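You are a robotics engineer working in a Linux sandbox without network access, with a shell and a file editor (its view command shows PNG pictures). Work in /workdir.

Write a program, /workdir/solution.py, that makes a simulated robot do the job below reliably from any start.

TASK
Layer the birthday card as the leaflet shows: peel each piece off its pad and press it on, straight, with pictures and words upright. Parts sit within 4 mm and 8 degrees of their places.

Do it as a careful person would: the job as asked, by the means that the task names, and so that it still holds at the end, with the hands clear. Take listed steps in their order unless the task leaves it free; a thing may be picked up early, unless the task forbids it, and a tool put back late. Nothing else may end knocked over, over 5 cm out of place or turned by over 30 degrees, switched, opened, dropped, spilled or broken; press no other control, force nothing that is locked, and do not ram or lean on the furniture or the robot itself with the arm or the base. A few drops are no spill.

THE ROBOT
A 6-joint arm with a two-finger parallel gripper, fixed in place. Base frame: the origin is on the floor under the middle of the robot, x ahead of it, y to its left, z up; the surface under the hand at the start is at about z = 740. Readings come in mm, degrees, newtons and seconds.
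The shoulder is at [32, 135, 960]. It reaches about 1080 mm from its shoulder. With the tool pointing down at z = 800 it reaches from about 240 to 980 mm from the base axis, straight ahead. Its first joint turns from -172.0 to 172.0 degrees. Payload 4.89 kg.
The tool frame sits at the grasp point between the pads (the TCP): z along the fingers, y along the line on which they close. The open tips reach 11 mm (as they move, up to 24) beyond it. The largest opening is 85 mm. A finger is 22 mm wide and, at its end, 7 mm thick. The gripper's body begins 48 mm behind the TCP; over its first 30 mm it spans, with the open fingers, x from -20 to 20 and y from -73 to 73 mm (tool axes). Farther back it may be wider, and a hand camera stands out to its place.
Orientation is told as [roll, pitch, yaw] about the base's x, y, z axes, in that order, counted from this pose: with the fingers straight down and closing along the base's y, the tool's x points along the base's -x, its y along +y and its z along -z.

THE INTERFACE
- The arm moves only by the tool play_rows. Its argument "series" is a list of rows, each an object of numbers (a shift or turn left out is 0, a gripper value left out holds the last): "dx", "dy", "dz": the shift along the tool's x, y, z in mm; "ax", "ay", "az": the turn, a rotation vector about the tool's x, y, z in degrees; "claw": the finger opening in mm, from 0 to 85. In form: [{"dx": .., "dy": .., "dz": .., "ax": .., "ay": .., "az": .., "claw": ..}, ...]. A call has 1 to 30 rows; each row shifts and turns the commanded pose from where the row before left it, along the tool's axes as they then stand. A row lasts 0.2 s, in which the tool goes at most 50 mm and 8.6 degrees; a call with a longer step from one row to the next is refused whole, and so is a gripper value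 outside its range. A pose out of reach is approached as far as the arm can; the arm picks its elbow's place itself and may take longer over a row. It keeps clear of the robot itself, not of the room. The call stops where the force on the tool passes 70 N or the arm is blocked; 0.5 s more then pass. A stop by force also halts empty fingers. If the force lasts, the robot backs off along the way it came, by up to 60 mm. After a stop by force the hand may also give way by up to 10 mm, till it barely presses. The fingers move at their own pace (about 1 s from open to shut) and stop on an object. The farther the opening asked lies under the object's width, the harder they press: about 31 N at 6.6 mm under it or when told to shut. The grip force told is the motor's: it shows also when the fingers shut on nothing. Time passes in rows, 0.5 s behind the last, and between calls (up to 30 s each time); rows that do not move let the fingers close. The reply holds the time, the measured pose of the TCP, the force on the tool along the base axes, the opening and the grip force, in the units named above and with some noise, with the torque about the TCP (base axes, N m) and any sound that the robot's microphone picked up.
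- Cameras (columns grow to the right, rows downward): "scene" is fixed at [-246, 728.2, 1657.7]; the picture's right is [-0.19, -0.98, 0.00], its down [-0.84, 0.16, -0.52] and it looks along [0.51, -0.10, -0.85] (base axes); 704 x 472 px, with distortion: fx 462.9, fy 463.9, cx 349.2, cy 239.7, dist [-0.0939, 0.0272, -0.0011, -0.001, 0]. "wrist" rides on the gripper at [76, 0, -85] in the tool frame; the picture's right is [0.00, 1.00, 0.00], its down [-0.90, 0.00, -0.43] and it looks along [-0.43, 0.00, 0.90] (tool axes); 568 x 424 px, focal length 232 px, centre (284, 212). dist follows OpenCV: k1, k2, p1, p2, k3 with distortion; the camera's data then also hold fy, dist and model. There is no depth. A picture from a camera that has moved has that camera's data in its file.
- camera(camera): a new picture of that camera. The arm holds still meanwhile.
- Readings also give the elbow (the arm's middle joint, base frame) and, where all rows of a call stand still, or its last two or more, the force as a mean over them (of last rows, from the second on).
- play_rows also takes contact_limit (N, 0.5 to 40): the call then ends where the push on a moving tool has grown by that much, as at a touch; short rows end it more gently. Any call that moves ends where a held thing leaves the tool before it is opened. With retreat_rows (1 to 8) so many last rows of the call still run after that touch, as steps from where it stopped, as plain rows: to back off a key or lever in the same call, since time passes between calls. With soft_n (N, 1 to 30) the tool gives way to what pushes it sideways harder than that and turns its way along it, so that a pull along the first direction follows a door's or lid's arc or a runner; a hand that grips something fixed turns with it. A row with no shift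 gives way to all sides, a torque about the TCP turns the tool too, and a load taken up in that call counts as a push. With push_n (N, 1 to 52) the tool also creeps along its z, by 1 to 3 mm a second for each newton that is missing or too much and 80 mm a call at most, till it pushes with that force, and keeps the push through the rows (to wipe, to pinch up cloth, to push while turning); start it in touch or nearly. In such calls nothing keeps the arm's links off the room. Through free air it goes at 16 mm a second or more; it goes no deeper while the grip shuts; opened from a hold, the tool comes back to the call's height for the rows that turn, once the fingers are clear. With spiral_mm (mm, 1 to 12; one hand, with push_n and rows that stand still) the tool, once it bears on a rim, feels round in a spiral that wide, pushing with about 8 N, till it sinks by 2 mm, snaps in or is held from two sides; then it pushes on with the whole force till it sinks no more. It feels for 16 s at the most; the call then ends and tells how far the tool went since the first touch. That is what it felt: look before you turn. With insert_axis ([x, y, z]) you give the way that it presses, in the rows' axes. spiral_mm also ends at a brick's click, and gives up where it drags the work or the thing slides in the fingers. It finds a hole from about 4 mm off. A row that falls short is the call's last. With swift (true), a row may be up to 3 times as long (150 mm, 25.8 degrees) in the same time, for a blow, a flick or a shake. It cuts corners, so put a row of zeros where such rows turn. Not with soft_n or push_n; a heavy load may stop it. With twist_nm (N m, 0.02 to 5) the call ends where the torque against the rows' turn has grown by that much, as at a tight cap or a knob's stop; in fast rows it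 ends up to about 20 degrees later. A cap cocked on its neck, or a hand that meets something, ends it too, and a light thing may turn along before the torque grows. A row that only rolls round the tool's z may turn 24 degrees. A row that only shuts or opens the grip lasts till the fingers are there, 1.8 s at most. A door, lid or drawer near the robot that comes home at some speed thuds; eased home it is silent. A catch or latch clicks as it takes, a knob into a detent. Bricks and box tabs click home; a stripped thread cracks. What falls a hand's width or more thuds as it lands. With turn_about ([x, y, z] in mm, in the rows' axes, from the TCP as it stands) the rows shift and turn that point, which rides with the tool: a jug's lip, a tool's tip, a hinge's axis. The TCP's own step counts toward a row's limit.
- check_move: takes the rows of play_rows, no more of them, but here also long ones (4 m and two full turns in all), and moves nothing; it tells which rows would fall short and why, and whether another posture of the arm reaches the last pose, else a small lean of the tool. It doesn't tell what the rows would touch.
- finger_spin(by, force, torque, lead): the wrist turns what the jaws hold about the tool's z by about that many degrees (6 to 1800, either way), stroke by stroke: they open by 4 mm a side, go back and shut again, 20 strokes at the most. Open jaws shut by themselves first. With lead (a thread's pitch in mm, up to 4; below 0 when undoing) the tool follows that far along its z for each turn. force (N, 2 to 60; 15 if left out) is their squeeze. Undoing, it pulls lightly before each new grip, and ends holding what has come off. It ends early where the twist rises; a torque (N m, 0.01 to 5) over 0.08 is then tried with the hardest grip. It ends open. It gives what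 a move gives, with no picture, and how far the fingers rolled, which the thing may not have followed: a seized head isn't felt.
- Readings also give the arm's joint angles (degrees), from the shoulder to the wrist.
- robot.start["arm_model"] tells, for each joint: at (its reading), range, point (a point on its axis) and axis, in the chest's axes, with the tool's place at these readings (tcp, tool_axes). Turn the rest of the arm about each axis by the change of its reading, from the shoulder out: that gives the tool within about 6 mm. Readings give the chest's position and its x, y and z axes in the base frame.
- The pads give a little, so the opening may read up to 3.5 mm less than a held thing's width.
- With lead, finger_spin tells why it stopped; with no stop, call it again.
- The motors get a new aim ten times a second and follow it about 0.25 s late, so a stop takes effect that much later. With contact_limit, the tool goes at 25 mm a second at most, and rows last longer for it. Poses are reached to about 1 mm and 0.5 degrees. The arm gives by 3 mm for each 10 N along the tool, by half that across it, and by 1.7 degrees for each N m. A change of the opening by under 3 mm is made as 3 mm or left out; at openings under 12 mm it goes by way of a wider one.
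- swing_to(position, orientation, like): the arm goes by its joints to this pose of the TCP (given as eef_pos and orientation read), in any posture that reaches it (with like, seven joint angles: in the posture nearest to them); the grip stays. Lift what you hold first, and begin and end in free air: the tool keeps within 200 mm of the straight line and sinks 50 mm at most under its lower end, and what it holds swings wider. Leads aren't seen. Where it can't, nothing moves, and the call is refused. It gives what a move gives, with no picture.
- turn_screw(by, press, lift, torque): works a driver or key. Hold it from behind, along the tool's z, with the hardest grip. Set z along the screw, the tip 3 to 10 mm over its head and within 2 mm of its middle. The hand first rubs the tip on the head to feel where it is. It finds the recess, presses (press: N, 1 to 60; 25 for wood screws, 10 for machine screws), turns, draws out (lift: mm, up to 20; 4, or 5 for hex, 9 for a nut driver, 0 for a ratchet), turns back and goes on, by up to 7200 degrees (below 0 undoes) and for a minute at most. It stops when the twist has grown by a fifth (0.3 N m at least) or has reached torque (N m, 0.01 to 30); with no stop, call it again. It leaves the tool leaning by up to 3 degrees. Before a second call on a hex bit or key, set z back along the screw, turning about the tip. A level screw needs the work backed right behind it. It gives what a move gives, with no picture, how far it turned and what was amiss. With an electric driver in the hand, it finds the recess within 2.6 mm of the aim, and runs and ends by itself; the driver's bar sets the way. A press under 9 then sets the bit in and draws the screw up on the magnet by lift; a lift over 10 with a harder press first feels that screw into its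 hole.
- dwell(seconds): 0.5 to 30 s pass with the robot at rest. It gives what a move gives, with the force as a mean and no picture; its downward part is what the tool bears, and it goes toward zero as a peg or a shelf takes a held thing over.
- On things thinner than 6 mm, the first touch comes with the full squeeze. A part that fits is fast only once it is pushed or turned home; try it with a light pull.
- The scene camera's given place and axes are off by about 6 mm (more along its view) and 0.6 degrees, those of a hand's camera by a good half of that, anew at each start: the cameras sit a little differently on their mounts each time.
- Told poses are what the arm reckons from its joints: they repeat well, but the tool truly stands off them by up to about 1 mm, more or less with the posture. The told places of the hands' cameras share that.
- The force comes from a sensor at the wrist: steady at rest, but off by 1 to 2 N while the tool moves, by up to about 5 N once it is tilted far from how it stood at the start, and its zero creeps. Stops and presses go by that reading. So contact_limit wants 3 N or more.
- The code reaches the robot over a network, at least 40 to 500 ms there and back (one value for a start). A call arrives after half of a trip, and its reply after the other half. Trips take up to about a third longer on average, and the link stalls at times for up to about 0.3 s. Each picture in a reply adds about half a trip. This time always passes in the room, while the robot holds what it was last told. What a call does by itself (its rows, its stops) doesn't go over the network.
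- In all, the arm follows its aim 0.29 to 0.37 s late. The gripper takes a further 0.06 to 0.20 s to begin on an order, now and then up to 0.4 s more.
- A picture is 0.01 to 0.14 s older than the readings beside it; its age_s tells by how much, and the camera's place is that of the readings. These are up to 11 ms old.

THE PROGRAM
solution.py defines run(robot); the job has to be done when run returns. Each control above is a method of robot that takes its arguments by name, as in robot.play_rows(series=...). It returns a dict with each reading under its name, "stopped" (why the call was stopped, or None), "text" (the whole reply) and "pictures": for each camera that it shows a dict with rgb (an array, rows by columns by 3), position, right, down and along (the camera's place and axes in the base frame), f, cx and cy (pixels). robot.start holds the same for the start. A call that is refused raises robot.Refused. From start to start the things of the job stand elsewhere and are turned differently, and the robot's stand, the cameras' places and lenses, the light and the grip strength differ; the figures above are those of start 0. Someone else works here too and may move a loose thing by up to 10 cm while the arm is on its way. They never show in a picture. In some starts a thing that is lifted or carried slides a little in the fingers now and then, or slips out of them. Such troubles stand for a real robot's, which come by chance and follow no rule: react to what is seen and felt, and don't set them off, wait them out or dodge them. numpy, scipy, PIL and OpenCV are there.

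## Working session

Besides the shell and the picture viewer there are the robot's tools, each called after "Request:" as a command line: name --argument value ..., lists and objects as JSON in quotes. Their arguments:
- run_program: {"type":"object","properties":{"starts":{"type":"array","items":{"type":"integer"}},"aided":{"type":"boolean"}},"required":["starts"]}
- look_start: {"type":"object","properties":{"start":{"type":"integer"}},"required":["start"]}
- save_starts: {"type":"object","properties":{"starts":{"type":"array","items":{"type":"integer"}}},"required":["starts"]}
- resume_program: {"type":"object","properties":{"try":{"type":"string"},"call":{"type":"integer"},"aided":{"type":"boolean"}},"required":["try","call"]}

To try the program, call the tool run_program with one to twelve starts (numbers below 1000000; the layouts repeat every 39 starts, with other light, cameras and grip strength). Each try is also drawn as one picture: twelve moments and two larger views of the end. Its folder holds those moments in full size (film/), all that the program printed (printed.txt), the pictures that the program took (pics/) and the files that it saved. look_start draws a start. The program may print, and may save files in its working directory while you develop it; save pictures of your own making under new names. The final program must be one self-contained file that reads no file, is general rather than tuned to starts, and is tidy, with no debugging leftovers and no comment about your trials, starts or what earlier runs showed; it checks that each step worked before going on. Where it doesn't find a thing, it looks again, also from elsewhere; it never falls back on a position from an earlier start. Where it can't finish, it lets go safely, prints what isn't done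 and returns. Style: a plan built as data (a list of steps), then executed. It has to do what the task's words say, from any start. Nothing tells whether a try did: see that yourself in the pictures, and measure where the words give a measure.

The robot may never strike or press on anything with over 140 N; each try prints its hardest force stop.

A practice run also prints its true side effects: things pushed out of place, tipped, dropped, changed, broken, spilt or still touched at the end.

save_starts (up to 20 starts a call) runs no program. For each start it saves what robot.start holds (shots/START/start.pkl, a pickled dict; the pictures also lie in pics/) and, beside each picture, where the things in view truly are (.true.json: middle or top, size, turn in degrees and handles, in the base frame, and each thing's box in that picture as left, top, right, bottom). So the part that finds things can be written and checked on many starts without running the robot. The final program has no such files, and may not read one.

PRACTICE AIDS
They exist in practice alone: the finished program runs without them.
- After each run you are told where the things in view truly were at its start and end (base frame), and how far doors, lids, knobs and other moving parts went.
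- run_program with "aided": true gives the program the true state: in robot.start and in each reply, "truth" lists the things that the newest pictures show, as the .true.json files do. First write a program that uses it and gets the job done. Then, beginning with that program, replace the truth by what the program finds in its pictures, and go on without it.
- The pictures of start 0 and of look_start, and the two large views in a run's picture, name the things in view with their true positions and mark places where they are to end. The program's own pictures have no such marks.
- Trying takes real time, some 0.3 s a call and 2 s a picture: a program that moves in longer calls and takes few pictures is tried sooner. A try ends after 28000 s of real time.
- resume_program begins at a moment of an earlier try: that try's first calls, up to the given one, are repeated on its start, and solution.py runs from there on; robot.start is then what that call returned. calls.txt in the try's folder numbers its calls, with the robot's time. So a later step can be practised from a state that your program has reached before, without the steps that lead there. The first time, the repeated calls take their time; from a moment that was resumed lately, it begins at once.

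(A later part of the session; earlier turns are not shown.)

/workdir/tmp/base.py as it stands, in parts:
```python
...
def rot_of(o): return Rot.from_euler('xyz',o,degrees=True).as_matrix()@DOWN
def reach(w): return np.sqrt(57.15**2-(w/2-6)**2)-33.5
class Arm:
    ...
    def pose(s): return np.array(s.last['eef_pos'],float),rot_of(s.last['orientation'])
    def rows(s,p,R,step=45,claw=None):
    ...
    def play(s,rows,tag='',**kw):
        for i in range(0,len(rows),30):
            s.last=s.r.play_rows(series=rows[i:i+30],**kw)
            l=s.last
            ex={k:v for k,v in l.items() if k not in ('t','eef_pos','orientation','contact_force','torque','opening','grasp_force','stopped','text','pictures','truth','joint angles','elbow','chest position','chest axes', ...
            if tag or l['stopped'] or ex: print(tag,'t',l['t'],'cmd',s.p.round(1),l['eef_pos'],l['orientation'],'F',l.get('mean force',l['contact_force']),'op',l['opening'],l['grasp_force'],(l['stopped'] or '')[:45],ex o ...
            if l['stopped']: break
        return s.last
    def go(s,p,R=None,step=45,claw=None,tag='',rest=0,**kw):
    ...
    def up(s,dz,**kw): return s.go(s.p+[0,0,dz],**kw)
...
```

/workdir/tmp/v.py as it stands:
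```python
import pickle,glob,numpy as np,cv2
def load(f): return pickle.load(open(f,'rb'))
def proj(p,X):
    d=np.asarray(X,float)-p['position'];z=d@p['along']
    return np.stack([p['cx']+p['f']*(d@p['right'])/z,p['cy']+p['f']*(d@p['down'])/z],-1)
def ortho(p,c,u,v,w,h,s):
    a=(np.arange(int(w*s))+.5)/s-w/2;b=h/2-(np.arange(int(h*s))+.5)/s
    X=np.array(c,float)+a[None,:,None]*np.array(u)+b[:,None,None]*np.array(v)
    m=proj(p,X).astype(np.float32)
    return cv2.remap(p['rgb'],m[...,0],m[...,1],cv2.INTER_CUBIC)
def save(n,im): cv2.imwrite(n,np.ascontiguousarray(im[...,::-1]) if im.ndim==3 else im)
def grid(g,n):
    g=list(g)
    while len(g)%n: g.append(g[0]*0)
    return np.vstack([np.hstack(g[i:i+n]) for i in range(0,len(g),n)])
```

```bash
cd /workdir; cat > tmp/a.py <<'E'
import sys; sys.path.insert(0,'tmp')
from v import *
ims=[];w=[]
for n in range(0,39,3):
    s=load(f'shots/{n}/start.pkl')
    ims.append(cv2.resize(s['pictures']['scene']['rgb'],(470,315),interpolation=cv2.INTER_AREA))
save('tmp/o.png',grid(ims[:12],4))
print(s.keys()); print({k:(v if k!='rgb' else v.shape) for k,v in s['pictures']['scene'].items()});print({k:(v if k!='rgb' else v.shape) for k,v in s['pictures']['wrist'].items()})
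for n in range(39):
    s=load(f'shots/{n}/start.pkl'); p=s['pictures']['wrist']; q=s['pictures']['scene']
    print(n,s['eef_pos'],p['rgb'].shape,p['f'],np.round(np.array(p['position'])-s['eef_pos'],1),p['along'],p.get('dist'),q['rgb'].shape,q['position'],q['f'],q.get('model'))
E
python tmp/a.py
```

```text
dict_keys(['stopped', 'text', 't', 'eef_pos', 'orientation', 'contact_force', 'torque', 'opening', 'grasp_force', 'joint angles', 'elbow', 'chest position', 'chest axes', 'pictures', 'arm_model'])
{'position': array([-951.3,  665.9, 1926.2]), 'right': array([-0.0841, -0.9965,  0.    ]), 'down': array([-0.639 ,  0.0539, -0.7673]), 'along': array([ 0.7646, -0.0645, -0.6413]), 'f': 581.2, 'cx': 349.2, 'cy': 239.7, 'fy': 582.5, 'dist': array([-0.0939,  0.0272, -0.0011, -0.001 ,  0.    ]), 'model': 'radial', 'age_s': 0.116, 'rgb': (472, 704, 3)}
{'position': array([ 442. ,  212.4, 1090.9]), 'right': array([-0.e+00,  1.e+00, -5.e-04]), 'down': array([9.030e-01, 2.000e-04, 4.298e-01]), 'along': array([ 4.298e-01, -4.000e-04, -9.030e-01]), 'f': 232.5, 'cx': 284.0, 'cy': 212.0, 'age_s': 0.019, 'rgb': (424, 568, 3)}
0 [511.2, 230.1, 1007.2] (424, 568, 3) 232.5 [-75.8  -0.7  85.6] [ 4.313e-01 -6.000e-04 -9.022e-01] None (472, 704, 3) [-246.   728.2 1657.7] 462.9 radial
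1 [-35.2, 476.7, 1084.7] (424, 568, 3) 232.5 [-76.2   0.3  86.4] [ 4.306e-01 -3.000e-04 -9.025e-01] None (472, 704, 3) [-280.9  977.8 1555.7] 449.9 radial
2 [-120.0, 438.7, 1043.7] (424, 568, 3) 232.5 [-77.7  -0.3  86.9] [ 0.4296 -0.     -0.903 ] None (472, 704, 3) [-394.3  582.1 1601.6] 561.5 radial
3 [429.5, 310.0, 1100.0] (424, 568, 3) 232.5 [-77.    1.1  86.5] [ 4.299e-01 -3.000e-04 -9.028e-01] None (472, 704, 3) [-382.6  824.9 1491.6] 440.7 radial
4 [499.6, 226.2, 1034.4] (424, 568, 3) 232.5 [-77.3  -0.3  86.8] [ 0.4299  0.0017 -0.9028] None (472, 704, 3) [-479.3  940.8 1804.6] 581.2 radial
5 [270.7, 466.6, 1046.4] (424, 568, 3) 232.5 [-76.8  -1.   86.9] [ 4.315e-01  8.000e-04 -9.022e-01] None (472, 704, 3) [-280.9  804.  1601.4] 449.3 radial
6 [209.1, 450.3, 1092.4] (424, 568, 3) 232.5 [-77.1  -0.5  86.5] [ 4.300e-01  4.000e-04 -9.028e-01] None (472, 704, 3) [-293.   900.  1496.4] 454.6 radial
7 [472.1, 260.1, 1055.4] (424, 568, 3) 232.5 [-76.    0.2  86.5] [ 0.4302  0.0018 -0.9027] None (472, 704, 3) [ 242.4  795.8 1581.3] 466.9 radial
8 [-20.0, 457.9, 993.9] (424, 568, 3) 232.5 [-77.4   0.   86.7] [ 4.299e-01 -5.000e-04 -9.029e-01] None (472, 704, 3) [-760.4  769.5 1700.5] 581.2 radial
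9 [446.2, -91.1, 1064.2] (424, 568, 3) 232.5 [-76.5   0.5  86.5] [ 0.4317 -0.002  -0.902 ] None (472, 704, 3) [  25.9  880.6 1826.3] 581.2 radial
10 [-112.9, 452.9, 1015.1] (424, 568, 3) 232.5 [-77.3   0.1  86.7] [ 0.43   -0.0021 -0.9028] None (472, 704, 3) [-346.7  591.3 1597.5] 479.5 radial
11 [54.1, 499.9, 1067.5] (424, 568, 3) 232.5 [-77.3  -0.4  86.4] [ 4.299e-01  7.000e-04 -9.029e-01] None (472, 704, 3) [ 366.8   77.  1549.2] 513.0 radial
12 [12.4, 574.5, 1059.7] (424, 568, 3) 232.5 [-76.3  -0.2  86.7] [ 0.4298  0.001  -0.9029] None (472, 704, 3) [-393.6 1033.6 1340.2] 478.1 radial
13 [-152.5, 491.5, 1003.0] (424, 568, 3) 232.5 [-76.    0.   86.6] [ 0.4291 -0.0019 -0.9032] None (472, 704, 3) [-633.   630.8 1809.6] 581.2 radial
14 [103.0, 430.9, 1020.0] (424, 568, 3) 232.5 [-75.9  -0.2  86.8] [ 0.432   0.0011 -0.9019] None (472, 704, 3) [-269.2  684.7 1622.6] 502.3 radial
15 [-98.4, 576.0, 1074.5] (424, 568, 3) 232.5 [-76.7   0.1  86.2] [ 0.4309  0.0035 -0.9024] None (472, 704, 3) [-230.9  833.3 1579.5] 464.5 radial
16 [270.0, 493.3, 1097.9] (424, 568, 3) 232.5 [-76.3   0.3  86.4] [ 4.304e-01 -7.000e-04 -9.027e-01] None (472, 704, 3) [  96.8  941.3 1351.9] 539.0 radial
17 [426.1, 206.3, 1073.6] (424, 568, 3) 232.5 [-77.   -0.5  86.6] [ 4.294e-01 -6.000e-04 -9.031e-01] None (472, 704, 3) [-409.5  746.6 1574.3] 464.4 radial
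18 [300.2, 350.6, 1023.9] (424, 568, 3) 232.5 [-77.3  -0.2  86.3] [ 0.4311  0.0024 -0.9023] None (472, 704, 3) [-316.4  745.9 1587.1] 465.0 radial
19 [-50.8, 464.6, 1072.2] (424, 568, 3) 232.5 [-77.6  -0.3  86.5] [ 0.4313  0.0029 -0.9022] None (472, 704, 3) [ 417.7  121.1 1617.5] 469.3 radial
20 [446.0, -115.8, 1000.0] (424, 568, 3) 232.5 [-76.9   0.5  86.4] [ 0.4292  0.0019 -0.9032] None (472, 704, 3) [ 107.4  932.2 1840.9] 581.2 radial
21 [226.9, 374.1, 1050.0] (424, 568, 3) 232.5 [-77.4   0.4  86.6] [ 4.289e-01  6.000e-04 -9.033e-01] None (472, 704, 3) [ 381.8  923.9 1506.6] 458.0 radial
22 [256.9, 478.0, 1016.1] (424, 568, 3) 232.5 [-76.5   0.2  86.6] [ 4.317e-01 -3.000e-04 -9.020e-01] None (472, 704, 3) [-672.7  756.8 1723.5] 581.2 radial
23 [429.6, -76.8, 1009.0] (424, 568, 3) 232.5 [-77.4  -0.6  86.7] [ 0.4319 -0.0012 -0.9019] None (472, 704, 3) [ 217.6  589.8 1634.5] 497.1 radial
24 [336.5, 535.9, 1063.5] (424, 568, 3) 232.5 [-76.6  -0.9  86.5] [ 4.318e-01  2.000e-04 -9.020e-01] None (472, 704, 3) [-593.1  899.7 1780.9] 581.2 radial
25 [290.4, 458.2, 1062.4] (424, 568, 3) 232.5 [-77.3   0.3  86.5] [ 4.297e-01  3.000e-04 -9.030e-01] None (472, 704, 3) [-306.8  692.5 1492.8] 487.0 radial
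26 [410.3, 376.1, 1094.1] (424, 568, 3) 232.5 [-77.1  -0.8  86.8] [ 0.4288  0.0012 -0.9034] None (472, 704, 3) [-272.9  645.2 1532. ] 514.3 radial
27 [5.5, 508.6, 1020.1] (424, 568, 3) 232.5 [-76.4  -0.5  86.6] [ 4.320e-01 -4.000e-04 -9.019e-01] None (472, 704, 3) [-668.6  946.7 1737.1] 581.2 radial
28 [-69.3, 511.5, 1046.7] (424, 568, 3) 232.5 [-77.5  -0.6  86.8] [ 0.4306  0.002  -0.9026] None (472, 704, 3) [-337.6  897.2 1540.8] 454.0 radial
29 [146.0, 410.6, 1054.3] (424, 568, 3) 232.5 [-76.4  -0.6  86.5] [ 4.294e-01  9.000e-04 -9.031e-01] None (472, 704, 3) [-376.7 1022.3 1466.5] 450.1 radial
30 [448.1, -222.7, 1000.5] (424, 568, 3) 232.5 [-76.2  -0.8  86.9] [ 0.4297  0.001  -0.903 ] None (472, 704, 3) [ 260.1  725.1 1524.5] 462.8 radial
31 [531.6, 177.7, 1021.0] (424, 568, 3) 232.5 [-76.    0.   86.6] [ 0.4312  0.0014 -0.9023] None (472, 704, 3) [ 249.8  981.5 1403.1] 477.9 radial
32 [356.6, 279.3, 1052.2] (424, 568, 3) 232.5 [-76.1  -0.1  86.6] [ 0.4288 -0.     -0.9035] None (472, 704, 3) [ 483.9  192.9 1622.1] 466.4 radial
33 [525.7, 193.9, 997.5] (424, 568, 3) 232.5 [-76.3  -0.5  86.3] [ 4.303e-01 -5.000e-04 -9.027e-01] None (472, 704, 3) [-272.8  679.2 1610.7] 469.0 radial
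34 [56.8, 439.4, 1024.5] (424, 568, 3) 232.5 [-76.2   0.4  86.9] [ 0.4288 -0.0022 -0.9034] None (472, 704, 3) [-486.   749.2 1397.4] 509.2 radial
35 [382.8, 296.4, 1083.1] (424, 568, 3) 232.5 [-76.8  -0.7  86.7] [ 4.313e-01 -7.000e-04 -9.022e-01] None (472, 704, 3) [ 412.  -207.1 1619.1] 463.7 radial
36 [518.9, 211.6, 1004.3] (424, 568, 3) 232.5 [-76.9   0.8  86.6] [ 4.298e-01 -4.000e-04 -9.030e-01] None (472, 704, 3) [-951.3  665.9 1926.2] 581.2 radial
37 [366.0, 380.6, 991.3] (424, 568, 3) 232.5 [-77.3  -0.2  86.5] [ 4.303e-01  1.000e-04 -9.027e-01] None (472, 704, 3) [ 295.4 -117.4 1614.6] 512.3 radial
38 [282.0, 400.2, 1085.6] (424, 568, 3) 232.5 [-77.3  -0.5  86.5] [ 4.297e-01  1.000e-04 -9.029e-01] None (472, 704, 3) [-246.7  880.1 1588.9] 444.1 radial
```

View /workdir/tmp/o.png

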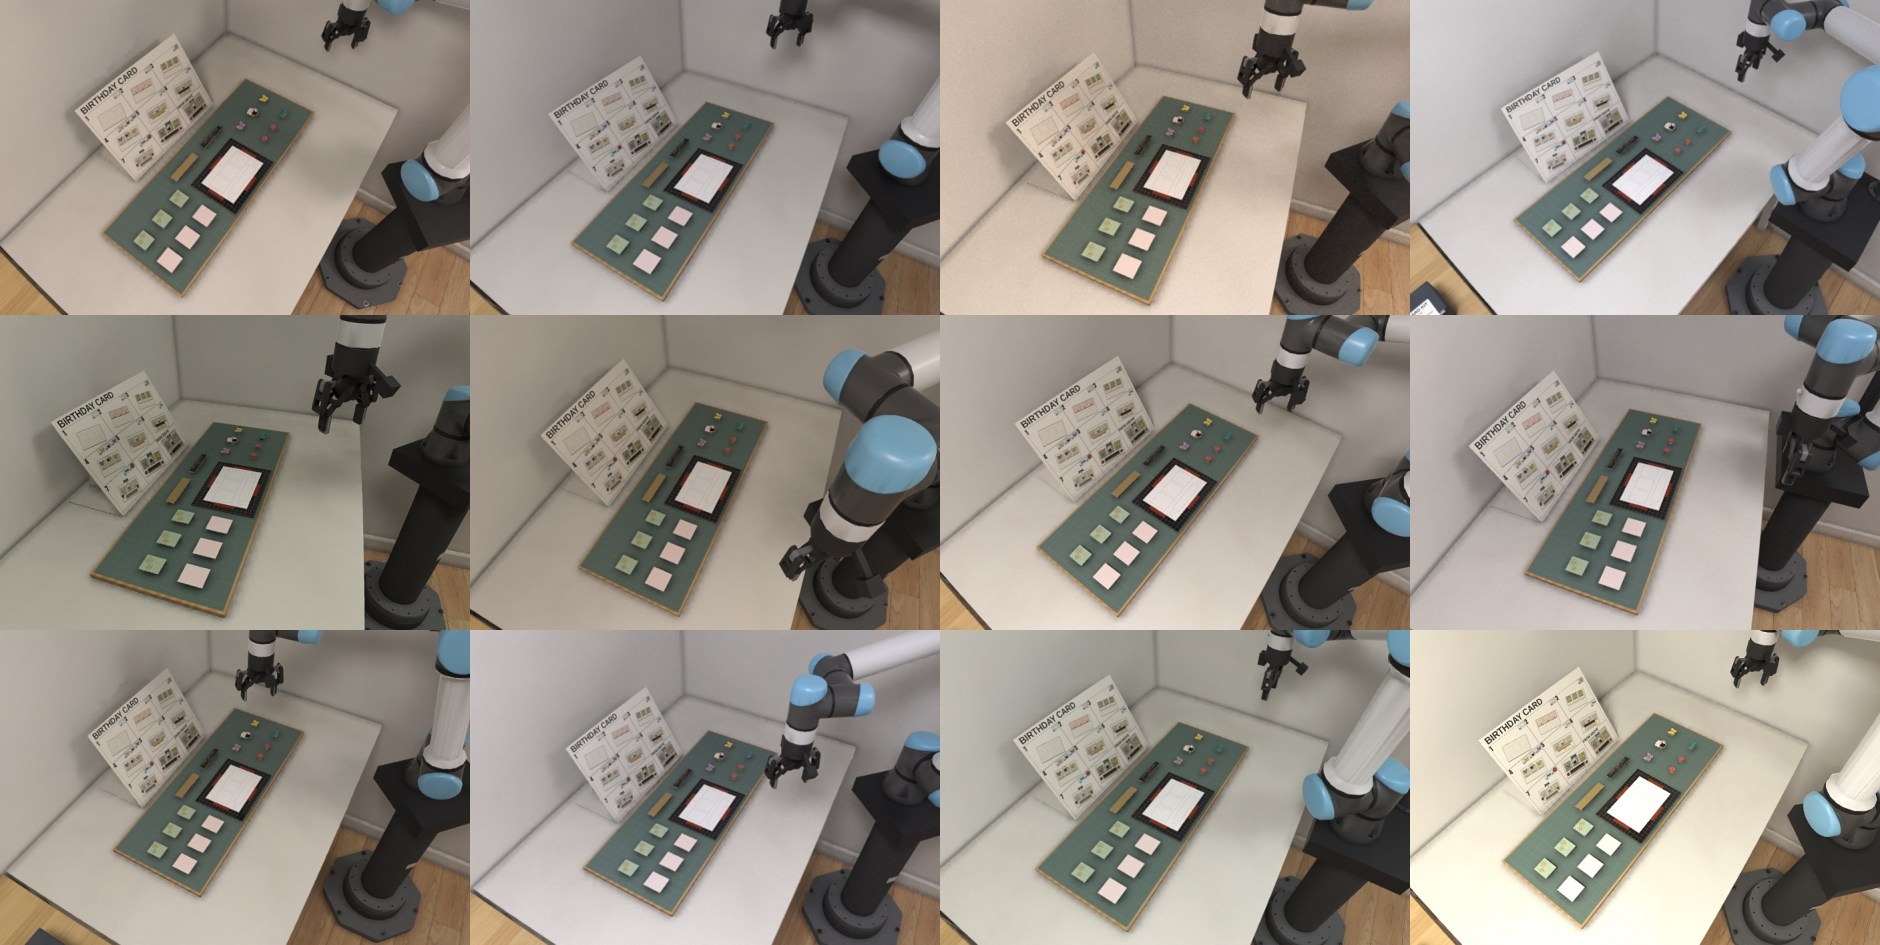

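```bash
cd /workdir; ls runs/005_start30 runs/006_start30 runs/007_start23 | tr '\n' ' '; cat > tmp/a.py <<'E'
import sys; sys.path.insert(0,'tmp')
from v import *
fs=['runs/004_start30/00_over.pkl','runs/004_start30/01_card.pkl','runs/004_start30/15_piece.pkl','runs/004_start30/18_piece.pkl','runs/004_start30/21_piece.pkl','runs/009_start30/00_end.pkl']+sorted(glob.glob('runs/006_start30/*.pkl'))[1:4]
save('tmp/o.png',grid([load(f)['pic']['rgb'] for f in fs],3))
for f in fs: l=load(f)['last']; print(f,l['eef_pos'],l['orientation'],l['opening'])
E
python tmp/a.py; cat shots/0/pics/*scene.true.json | head -c 2500
```

```text
runs/005_start30: 00_op85.pkl 01_op70.pkl 02_op56.pkl 03_op48.pkl 04_op40.pkl 05_op30.pkl 06_op20.pkl 07_op0.pkl calls.txt film film.png pics printed.txt solution.py  runs/006_start30: 00_grip.pkl 01_lift.pkl 02_hover.pkl 03_touch.pkl 04_left.pkl 05_grip.pkl 06_lift.pkl 07_hover.pkl 08_touch.pkl 09_left.pkl 10_grip.pkl 11_lift.pkl 12_hover.pkl 13_touch.pkl 14_left.pkl calls.txt film film.png pics printed.txt solution.py  runs/007_start23: 00_hover.pkl 01_left.pkl 02_pulled.pkl 03_pulled.pkl 04_pulled.pkl 05_pulled.pkl 06_pulled.pkl 07_end.pkl 08_hover.pkl 09_left.pkl 10_pulled.pkl 11_pulled.pkl 12_pulled.pkl 13_pulled.pkl 14_pulled.pkl 15_end.pkl 16_hover.pkl 17_left.pkl 18_pulled.pkl 19_pulled.pkl 20_end.pkl calls.txt film film.png pics printed.txt solution.py runs/004_start30/00_over.pkl [530.4, 180.6, 1001.1] [-0.1, 0.1, 0.0] 85.2
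runs/004_start30/01_card.pkl [589.7, 180.3, 849.7] [0.0, 0.1, 0.0] 85.2
runs/004_start30/15_piece.pkl [660.7, 354.9, 814.8] [0.2, 0.3, 0.2] 85.2
runs/004_start30/18_piece.pkl [659.9, 5.0, 815.6] [-0.3, -0.2, -0.1] 85.2
runs/004_start30/21_piece.pkl [559.5, -134.7, 814.6] [0.0, -0.1, 0.5] 85.2
runs/009_start30/00_end.pkl [534.1, 104.9, 914.9] [0.3, 0.1, -89.9] 0.0
runs/006_start30/01_lift.pkl [560.1, 355.6, 800.7] [0.0, 0.0, -90.0] 55.9
runs/006_start30/02_hover.pkl [587.5, 124.6, 786.7] [0.0, 0.0, -90.0] 55.9
runs/006_start30/03_touch.pkl [587.2, 124.5, 781.9] [0.0, 0.0, -90.0] 55.9
{"time_s": 0.0, "things": [{"name": "floral mat", "centre": [110.0, 753.0, 766.0], "size": [50.0, 56.0, 4.0], "yaw": -45.0, "tilt": 0, "foot_top_z": [764.0, 768.0], "box": [288, 306, 324, 340]}, {"name": "dandelion tile", "centre": [180.0, 824.0, 766.0], "size": [42.0, 48.0, 4.0], "yaw": -45.0, "tilt": 0, "foot_top_z": [764.0, 768.0], "box": [253, 285, 284, 312]}, {"name": "floral mat", "centre": [52.0, 811.0, 766.0], "size": [50.0, 56.0, 4.0], "yaw": -45.0, "tilt": 0, "foot_top_z": [764.0, 768.0], "box": [262, 337, 300, 374]}, {"name": "dandelion tile", "centre": [122.0, 882.0, 766.0], "size": [42.0, 48.0, 4.0], "yaw": -45.0, "tilt": 0, "foot_top_z": [764.0, 768.0], "box": [228, 314, 259, 342]}, {"name": "floral mat", "centre": [-6.0, 869.0, 766.0], "size": [50.0, 56.0, 4.0], "yaw": -45.0, "tilt": 0, "foot_top_z": [764.0, 768.0], "box": [234, 370, 274, 409]}, {"name": "dandelion tile", "centre": [64.0, 940.0, 766.0], "size": [42.0, 48.0, 4.0], "yaw": -45.0, "tilt": 0, "foot_top_z": [764.0, 768.0], "box": [199, 344, 232, 376]}, {"name": "mug topper", "centre": [484.0, 520.0, 766.0], "size": [40.0, 39.0, 4.0], "yaw": -45.0, "tilt": 0, "foot_top_z": [764.0, 768.0], "box": [370, 162, 386, 174]},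 {"name": "purple butterfly topper", "centre": [428.0, 576.0, 766.0], "size": [32.0, 26.0, 4.0], "yaw": -45.0, "tilt": 0, "foot_top_z": [764.0, 768.0], "box": [354, 182, 367, 194]}, {"name": "yellow butterfly topper", "centre": [541.0, 463.0, 766.0], "size": [32.0, 26.0, 4.0], "yaw": -45.0, "tilt": 0, "foot_top_z": [764.0, 768.0], "box": [388, 142, 402, 153]}, {"name": "champagne foil strip", "centre": [293.0, 795.0, 766.0], "size": [116.0, 26.0, 4.0], "yaw": -45.0, "tilt": 0, "foot_top_z": [764.0, 768.0], "box": [255, 228, 297, 272]}, {"name": "sentiment strip", "centre": [400.0, 689.0, 766.0], "size": [108.0, 19.0, 4.0], "yaw": -45.0, "tilt": 0, "foot_top_z": [764.0, 768.0], "box": [300, 188, 333, 222]}, {"name": "paper rose", "centre": [357.0, 506.0, 769.0], "size": [20.0, 20.0, 9.0], "yaw": -45.0, "tilt": 0, "foot_top_z": [764.0, 773.0], "box": [392, 203, 400, 211]}, {"name": "paper rose", "centre": [400.0, 463.0, 769.0], "size": [20.0, 20.0, 9.0], "yaw": -45.0, "tilt": 0, "foot_top_z": [764.0, 773.0], "box": [405, 187, 413, 195]}, {"name": "resin bow", "centre": [456.0, 407.0, 768.0], "size": [39.0, 16.0, 8.0], "yaw": -45.0, "tilt": 0, "foot_top_z": [764.0, 772.0], "box": [419, 164, 432, 177]}]}
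```

View /workdir/tmp/o.png

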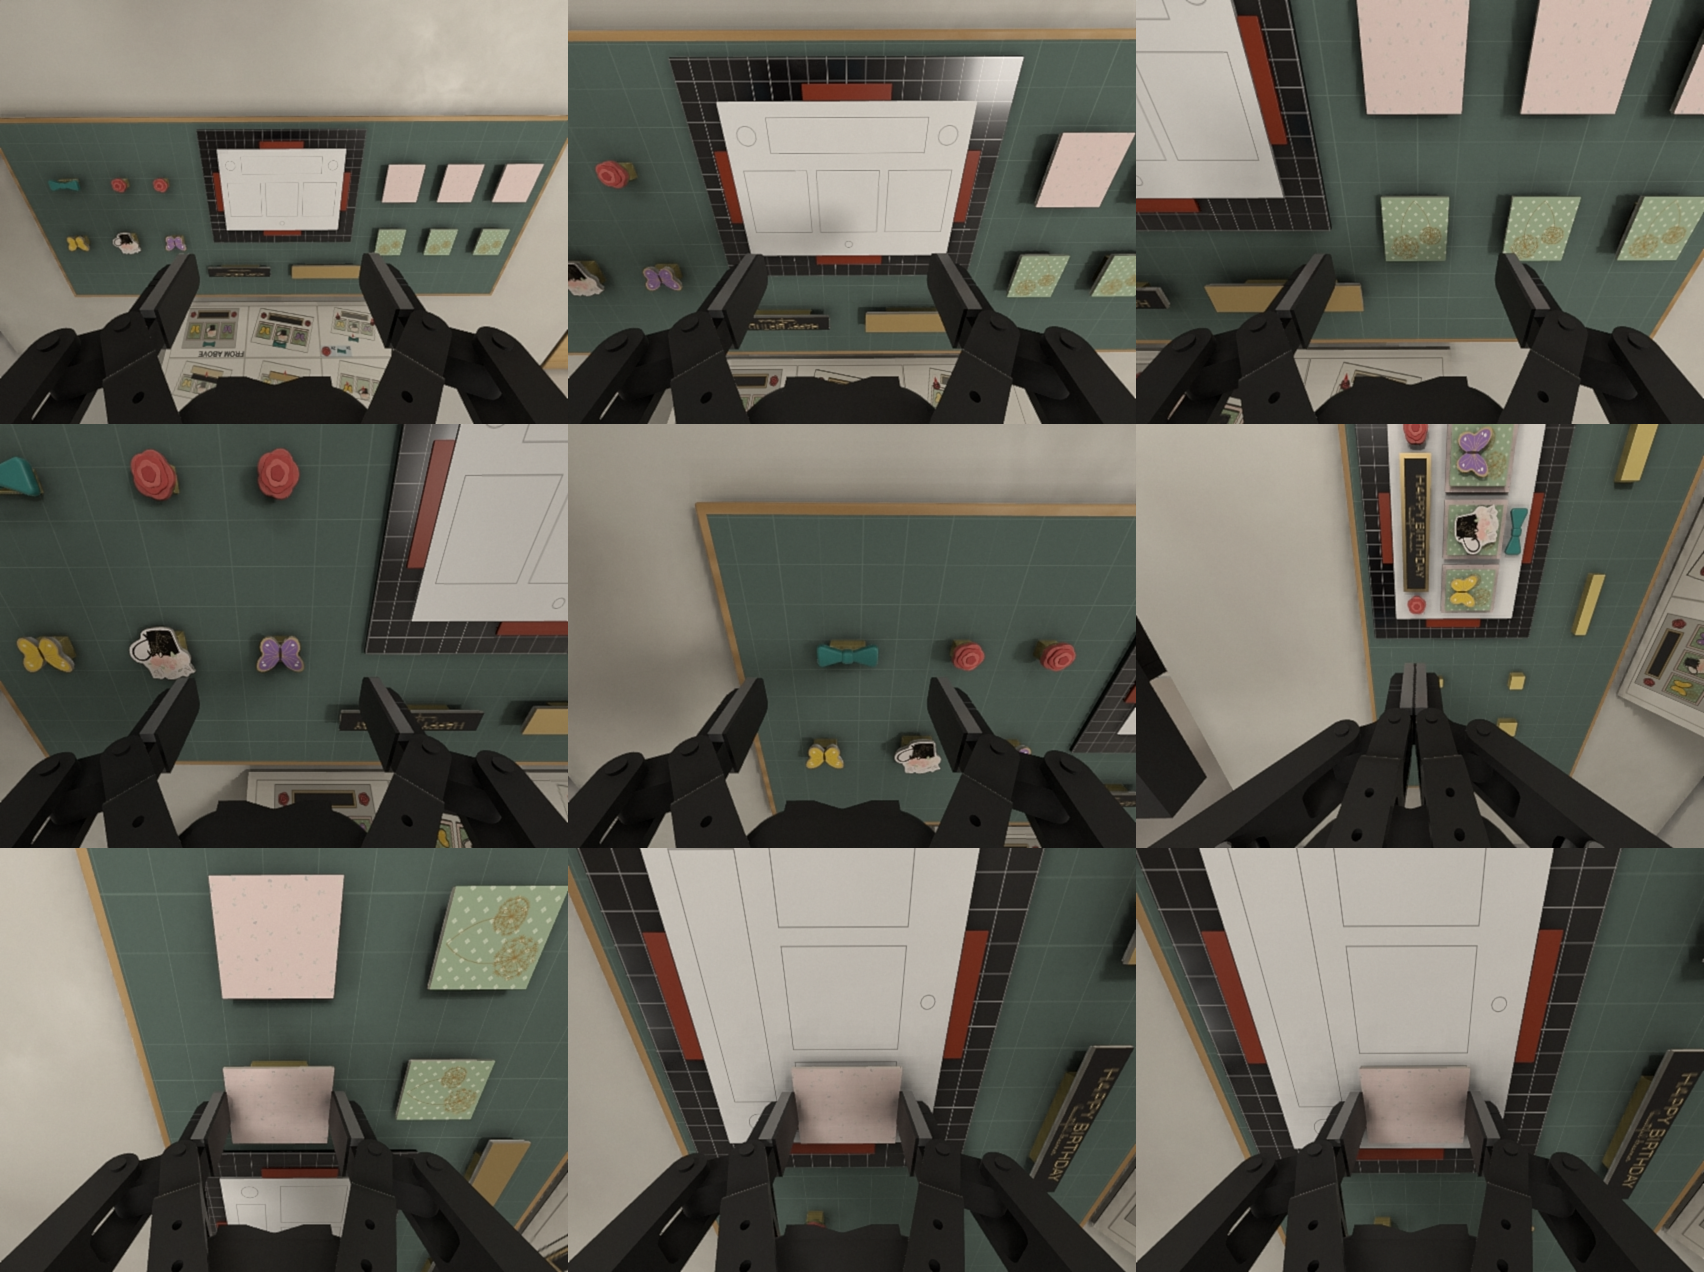

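```bash
cd /workdir; cat > tmp/a.py <<'E'
import sys; sys.path.insert(0,'tmp')
from v import *
ims=[]
for n in range(39):
    s=load(f'shots/{n}/start.pkl'); im=s['pictures']['wrist']['rgb']
    g=im.astype(np.float32).mean(2); noise=np.median(np.abs(g-cv2.GaussianBlur(g,(0,0),1.5)))
    t=cv2.resize(im,(227,170),interpolation=cv2.INTER_AREA); cv2.putText(t,f'{n} n{noise:.1f}',(3,15),0,.5,(255,0,0),1); ims.append(t)
save('tmp/o.png',grid(ims,8))
E
python tmp/a.py; python - <<'E'
import pickle
d=pickle.load(open('/workdir/runs/004_start30/00_over.pkl','rb'))
for t in d['truth']: 
    if not any(k in t['name'] for k in ('floral','dand','topper','strip','rose','bow')): print(t)
E
```

```text
{'name': 'penciled card blank', 'centre': [575.0, 180.0, 760.0], 'size': [178.0, 127.0, 2.0], 'yaw': -90.0, 'tilt': 0, 'foot_top_z': [759.0, 761.0]}
{'name': 'card making board', 'centre': [630.0, 180.0, 752.0], 'size': [800.0, 320.0, 24.0], 'yaw': -90.0, 'tilt': 0, 'foot_top_z': [740.0, 764.0]}
```

View /workdir/tmp/o.png

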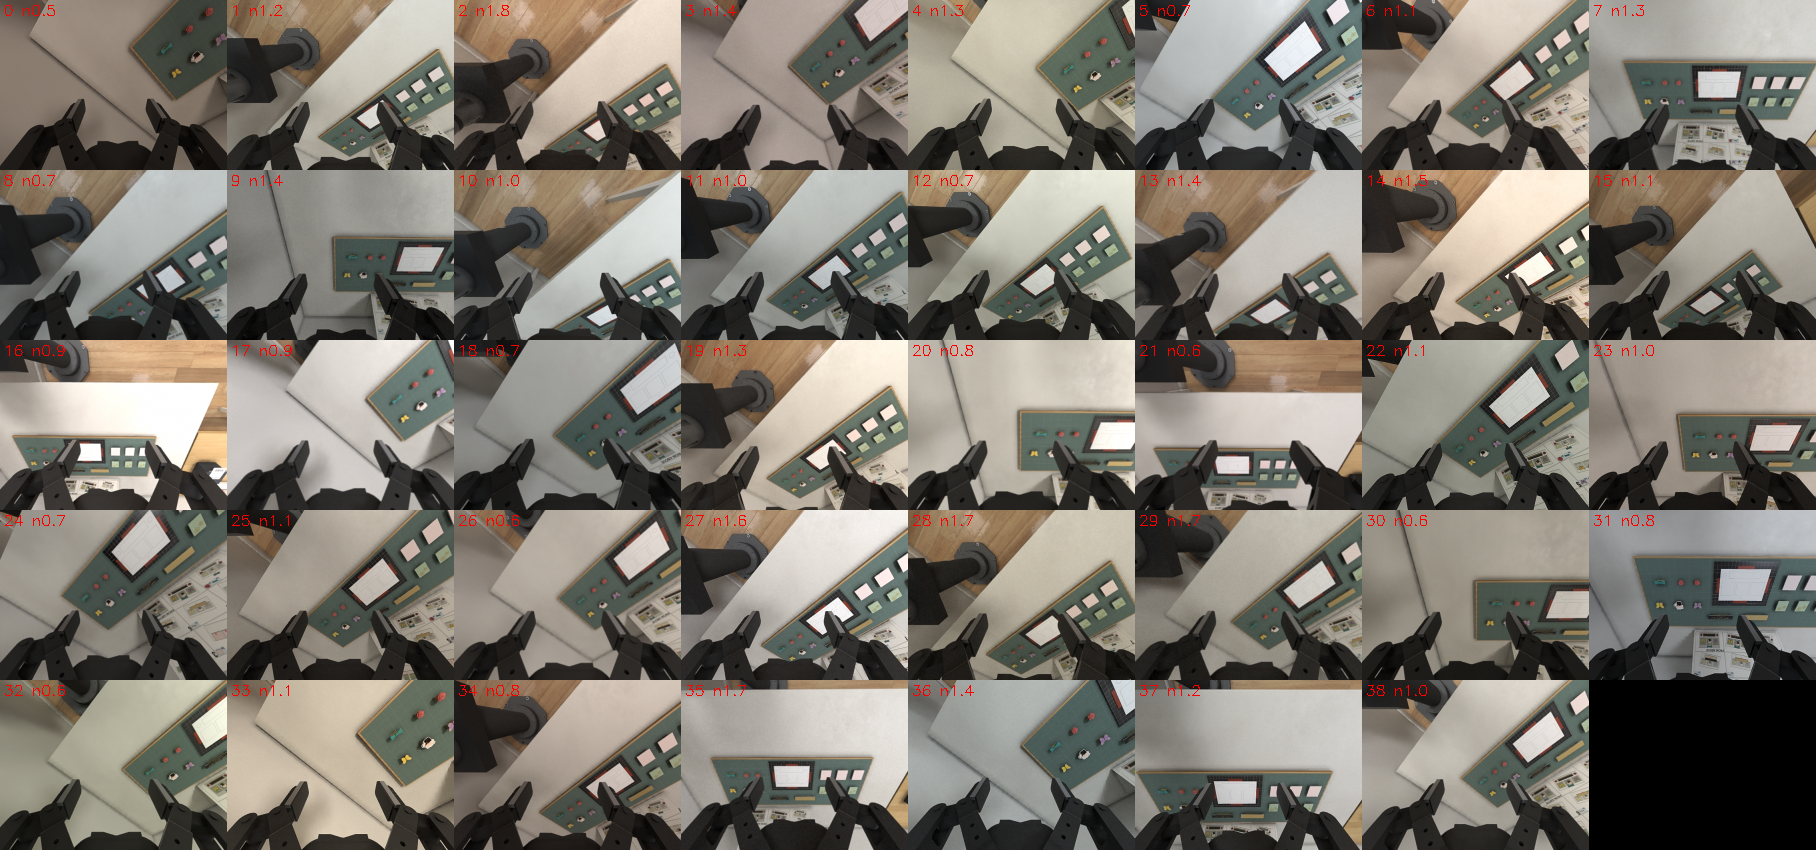

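```bash
cd /workdir; df -h . | tail -1; python - <<'E'
import pickle
s=pickle.load(open('shots/0/start.pkl','rb')); print(s['arm_model']['range'])
E
cat tmp/base.py | sed '/    def pic/,$d' > solution.py; cat >> solution.py <<'E'
    def pic(s,name,**meta):
        r=s.r.camera(camera='wrist'); s.truth=r.get('truth')
        pickle.dump(dict(pic=r['pictures']['wrist'],last={k:v for k,v in s.last.items() if k not in('pictures','truth')},truth=r.get('truth'),**meta),open(f'{s.n:02d}_{name}.pkl','wb')); s.n+=1
    def ok(s,p,R):
        r=s.r.check_move(series=s.rows(p,R,200)[:30]); return 'would fall short' not in r
PLAN=[('floral',(-175,-70),(56,12),56,0),('floral',(-257,-70),(0,12),56,0),('floral',(-339,-70),(-56,12),56,0),
('dand',(-175,30),(56,12),48,4),('dand',(-257,30),(0,12),48,4),('dand',(-339,30),(-56,12),48,4),
('purple',(175,30),(-56,6),26,8),('mug',(255,30),(0,12),39,8),('yellow',(335,30),(56,6),26,8),
('foil',(-75,90),(0,-41),26,0),('sent',(75,90),(0,-41),19,4),('bow',(315,-70),(0,52),39,0),('rose',(175,-70),(-73,-41),20,0),('rose',(235,-70),(73,-41),20,0)]
def run(robot):
    a=Arm(robot)
    f=[t for t in robot.start['truth'] if 'foil' in t['name']][0]
    y=f['yaw']; u=np.array([np.cos(np.radians(y)),np.sin(np.radians(y)),0]); v=np.array([-u[1],u[0],0])
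    c=np.array(f['centre'])+75*u-90*v; c[2]=0
    P=lambda a,b,z: c+a*u+b*v+[0,0,z]
    B=lambda d: np.round([d@u,d@v,d[2]],1).tolist()
    def near(name,p): return min([t for t in a.truth if name in t['name']],key=lambda t:np.linalg.norm((t['centre']-p)[:2]))
    def rel(name):
        a.truth=a.last['truth']
        t=near(name,a.p); return B(np.array(t['centre'])-a.last['eef_pos']),t['yaw']-y,t['tilt'],a.last['opening'],a.last['grasp_force']
    def look(tag,p,yaw,h=170,claw=None,**meta):
        out=np.r_[p[:2]-[60,0],0]; out/=np.linalg.norm(out)
        for lean in (0,10,20,30):
            R=Rot.from_rotvec(np.cross(out,[0,0,1])*np.radians(lean)).as_matrix()@rot_of([0,0,yaw])
            q=p-R@[76-.15*h,0,h-86]
            if np.linalg.norm(q[:2]-[60,0])<850 or a.ok(q+10*out,R): break
        a.go(q,R,rest=1,claw=claw); a.pic(tag,at=p,yaw=y,**meta)
    look('over',P(0,-20,761),y+90,380)
    look('cal',P(0,-55,761),y+180,230)
    look('cal',P(0,-55,761),y+90,170)
    look('cal',P(0,-55,761),y,230)
    look('cal',P(-50,-55,761),y,140)
    for name,src,dst,w0,z in PLAN:
      s=P(*src,768)
      for attempt in range(3):
        w=w0; yaw=y; lean=0; off=np.zeros(3); depth=2.5
        if name=='bow': yaw=y+90; off=2.5*v; depth=0
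        if name=='rose': depth=1
        if name=='mug': depth=4.6
        look('pad_'+name,s,yaw,claw=w+12)
        t=near(name,s); s=np.array(t['centre']); s[2]=0; foot=t['foot_top_z'][0]
        if np.linalg.norm(s-P(*src,0))>2:
            print('> MOVED',name,B(s-c),t['yaw']-y,t['tilt'],t['foot_top_z'])
            look('lost_'+name,s+[0,0,760],yaw+90); look('lost_'+name,s+[0,0,760],yaw)
            if t['tilt']>40: break
        dyaw=t['yaw']-y
        if name=='dand' and not a.ok(s*1.015+[0,0,815],rot_of([0,0,yaw])):
            yaw=y+90; w=42; lean=4
            while not a.ok(s*1.01+[0,0,790]-rot_of([0,-lean,yaw])[:,2]*22,rot_of([0,-lean,yaw])): lean+=4
            depth=3.5
        R=rot_of([0,-lean,yaw+dyaw]); R2=rot_of([0,-lean,yaw]); low=11*np.sin(np.radians(lean))
        d=P(dst[0],dst[1]-55,low)+off-R2[:,2]*reach(w); s=s+off-R[:,2]*reach(w)+[0,0,low]
        a.go(s+[0,0,790],R,claw=w+12)
        a.go(s+[0,0,760 if foot==764 else 768],step=8)
        a.go(s+[0,0,749],step=1.5,contact_limit=5); floor=a.pose()[0][2]-s[2]+(reach(w)-reach(w+12))
        a.go(s+[0,0,max(floor+.3,floor+foot-755-depth)],rest=1)
        a.play([{'claw':w+3},{'claw':w-3}]); log=[rel(name)]
        a.go(s+[0,0,779],step=4); log.append(rel(name))
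        if not a.last['stopped']: a.go(d+[0,0,779],R2,step=20,rest=1); log.append(rel(name))
        if not a.last['stopped']: a.pic('hand_'+name,yaw=y); a.go(d+[0,0,761+z+4],step=6); log.append(rel(name))
        if a.last['stopped'] or a.last['grasp_force']<5:
            print('> LOST',name,log,'tcp',B(a.p-c),[(B(t['centre']-c),t['yaw']-y,t['tilt']) for t in a.last['truth'] if name in t['name']]); s=np.r_[a.p[:2],760]; a.up(30); continue
        a.up(-10,step=1,contact_limit=5); log.append(rel(name))
        a.play([{'claw':w+7}]); a.up(16,step=8)
        look('laid_'+name,P(dst[0],dst[1]-55,765+z),yaw,claw=0); t=near(name,P(dst[0],dst[1]-55,0)); e0=B(t['centre']-P(dst[0],dst[1]-55,0))
        a.go(P(dst[0],dst[1]-55,761+z+t['size'][2]+6+reach(0)),rot_of([0,0,yaw]),step=20)
        a.up(-12,step=1,contact_limit=5); top=a.pose()[0][2]-reach(0); a.up(-4,step=1,rest=3); F=a.last['mean force']
        a.go([*a.p[:2],top+reach(0)+1.5],step=2,rest=1); a.go(a.p+3*u,step=1); a.up(15,step=5)
        look('done_'+name,P(dst[0],dst[1]-55,765+z),yaw); t=near(name,P(dst[0],dst[1]-55,0))
        ch=max(np.abs(np.array(l[0])-log[0][0]).max() for l in log)>1.6 or max(abs(l[1])+l[2] for l in log)>2
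        e1=B(t['centre']-P(dst[0],dst[1]-55,0))
        open('log.txt','a').write(str((name,lean,'floor',round(floor,1),'op',log[0][3:],'rel',e0,'end',e1,t['yaw']-y,t['tilt'],'top',round(top,1),F[2],log))+'\n')
        if ch or np.hypot(*e1[:2])>2 or t['tilt']>1: print('>',name,e0,e1,t['yaw']-y,t['tilt'],[l[:3] for l in log] if ch else '')
        break
    look('end',P(0,-55,761),y+90,200)
    look('end',P(0,-20,761),y+90,380)
E
sed -i 's/if tag or l\[.stopped.\] or ex: print/if tag or ex: print/' solution.py; cp solution.py tmp/aided2.py
```

```text
/dev/vda        252G  1.7G   80G   3% /
[[-170.0, 170.0], [-95.0, 112.0], [0.0, 0.0], [2.0, 164.0], [-66.0, 273.0], [-170.0, 170.0], [-175.0, 175.0]]
```

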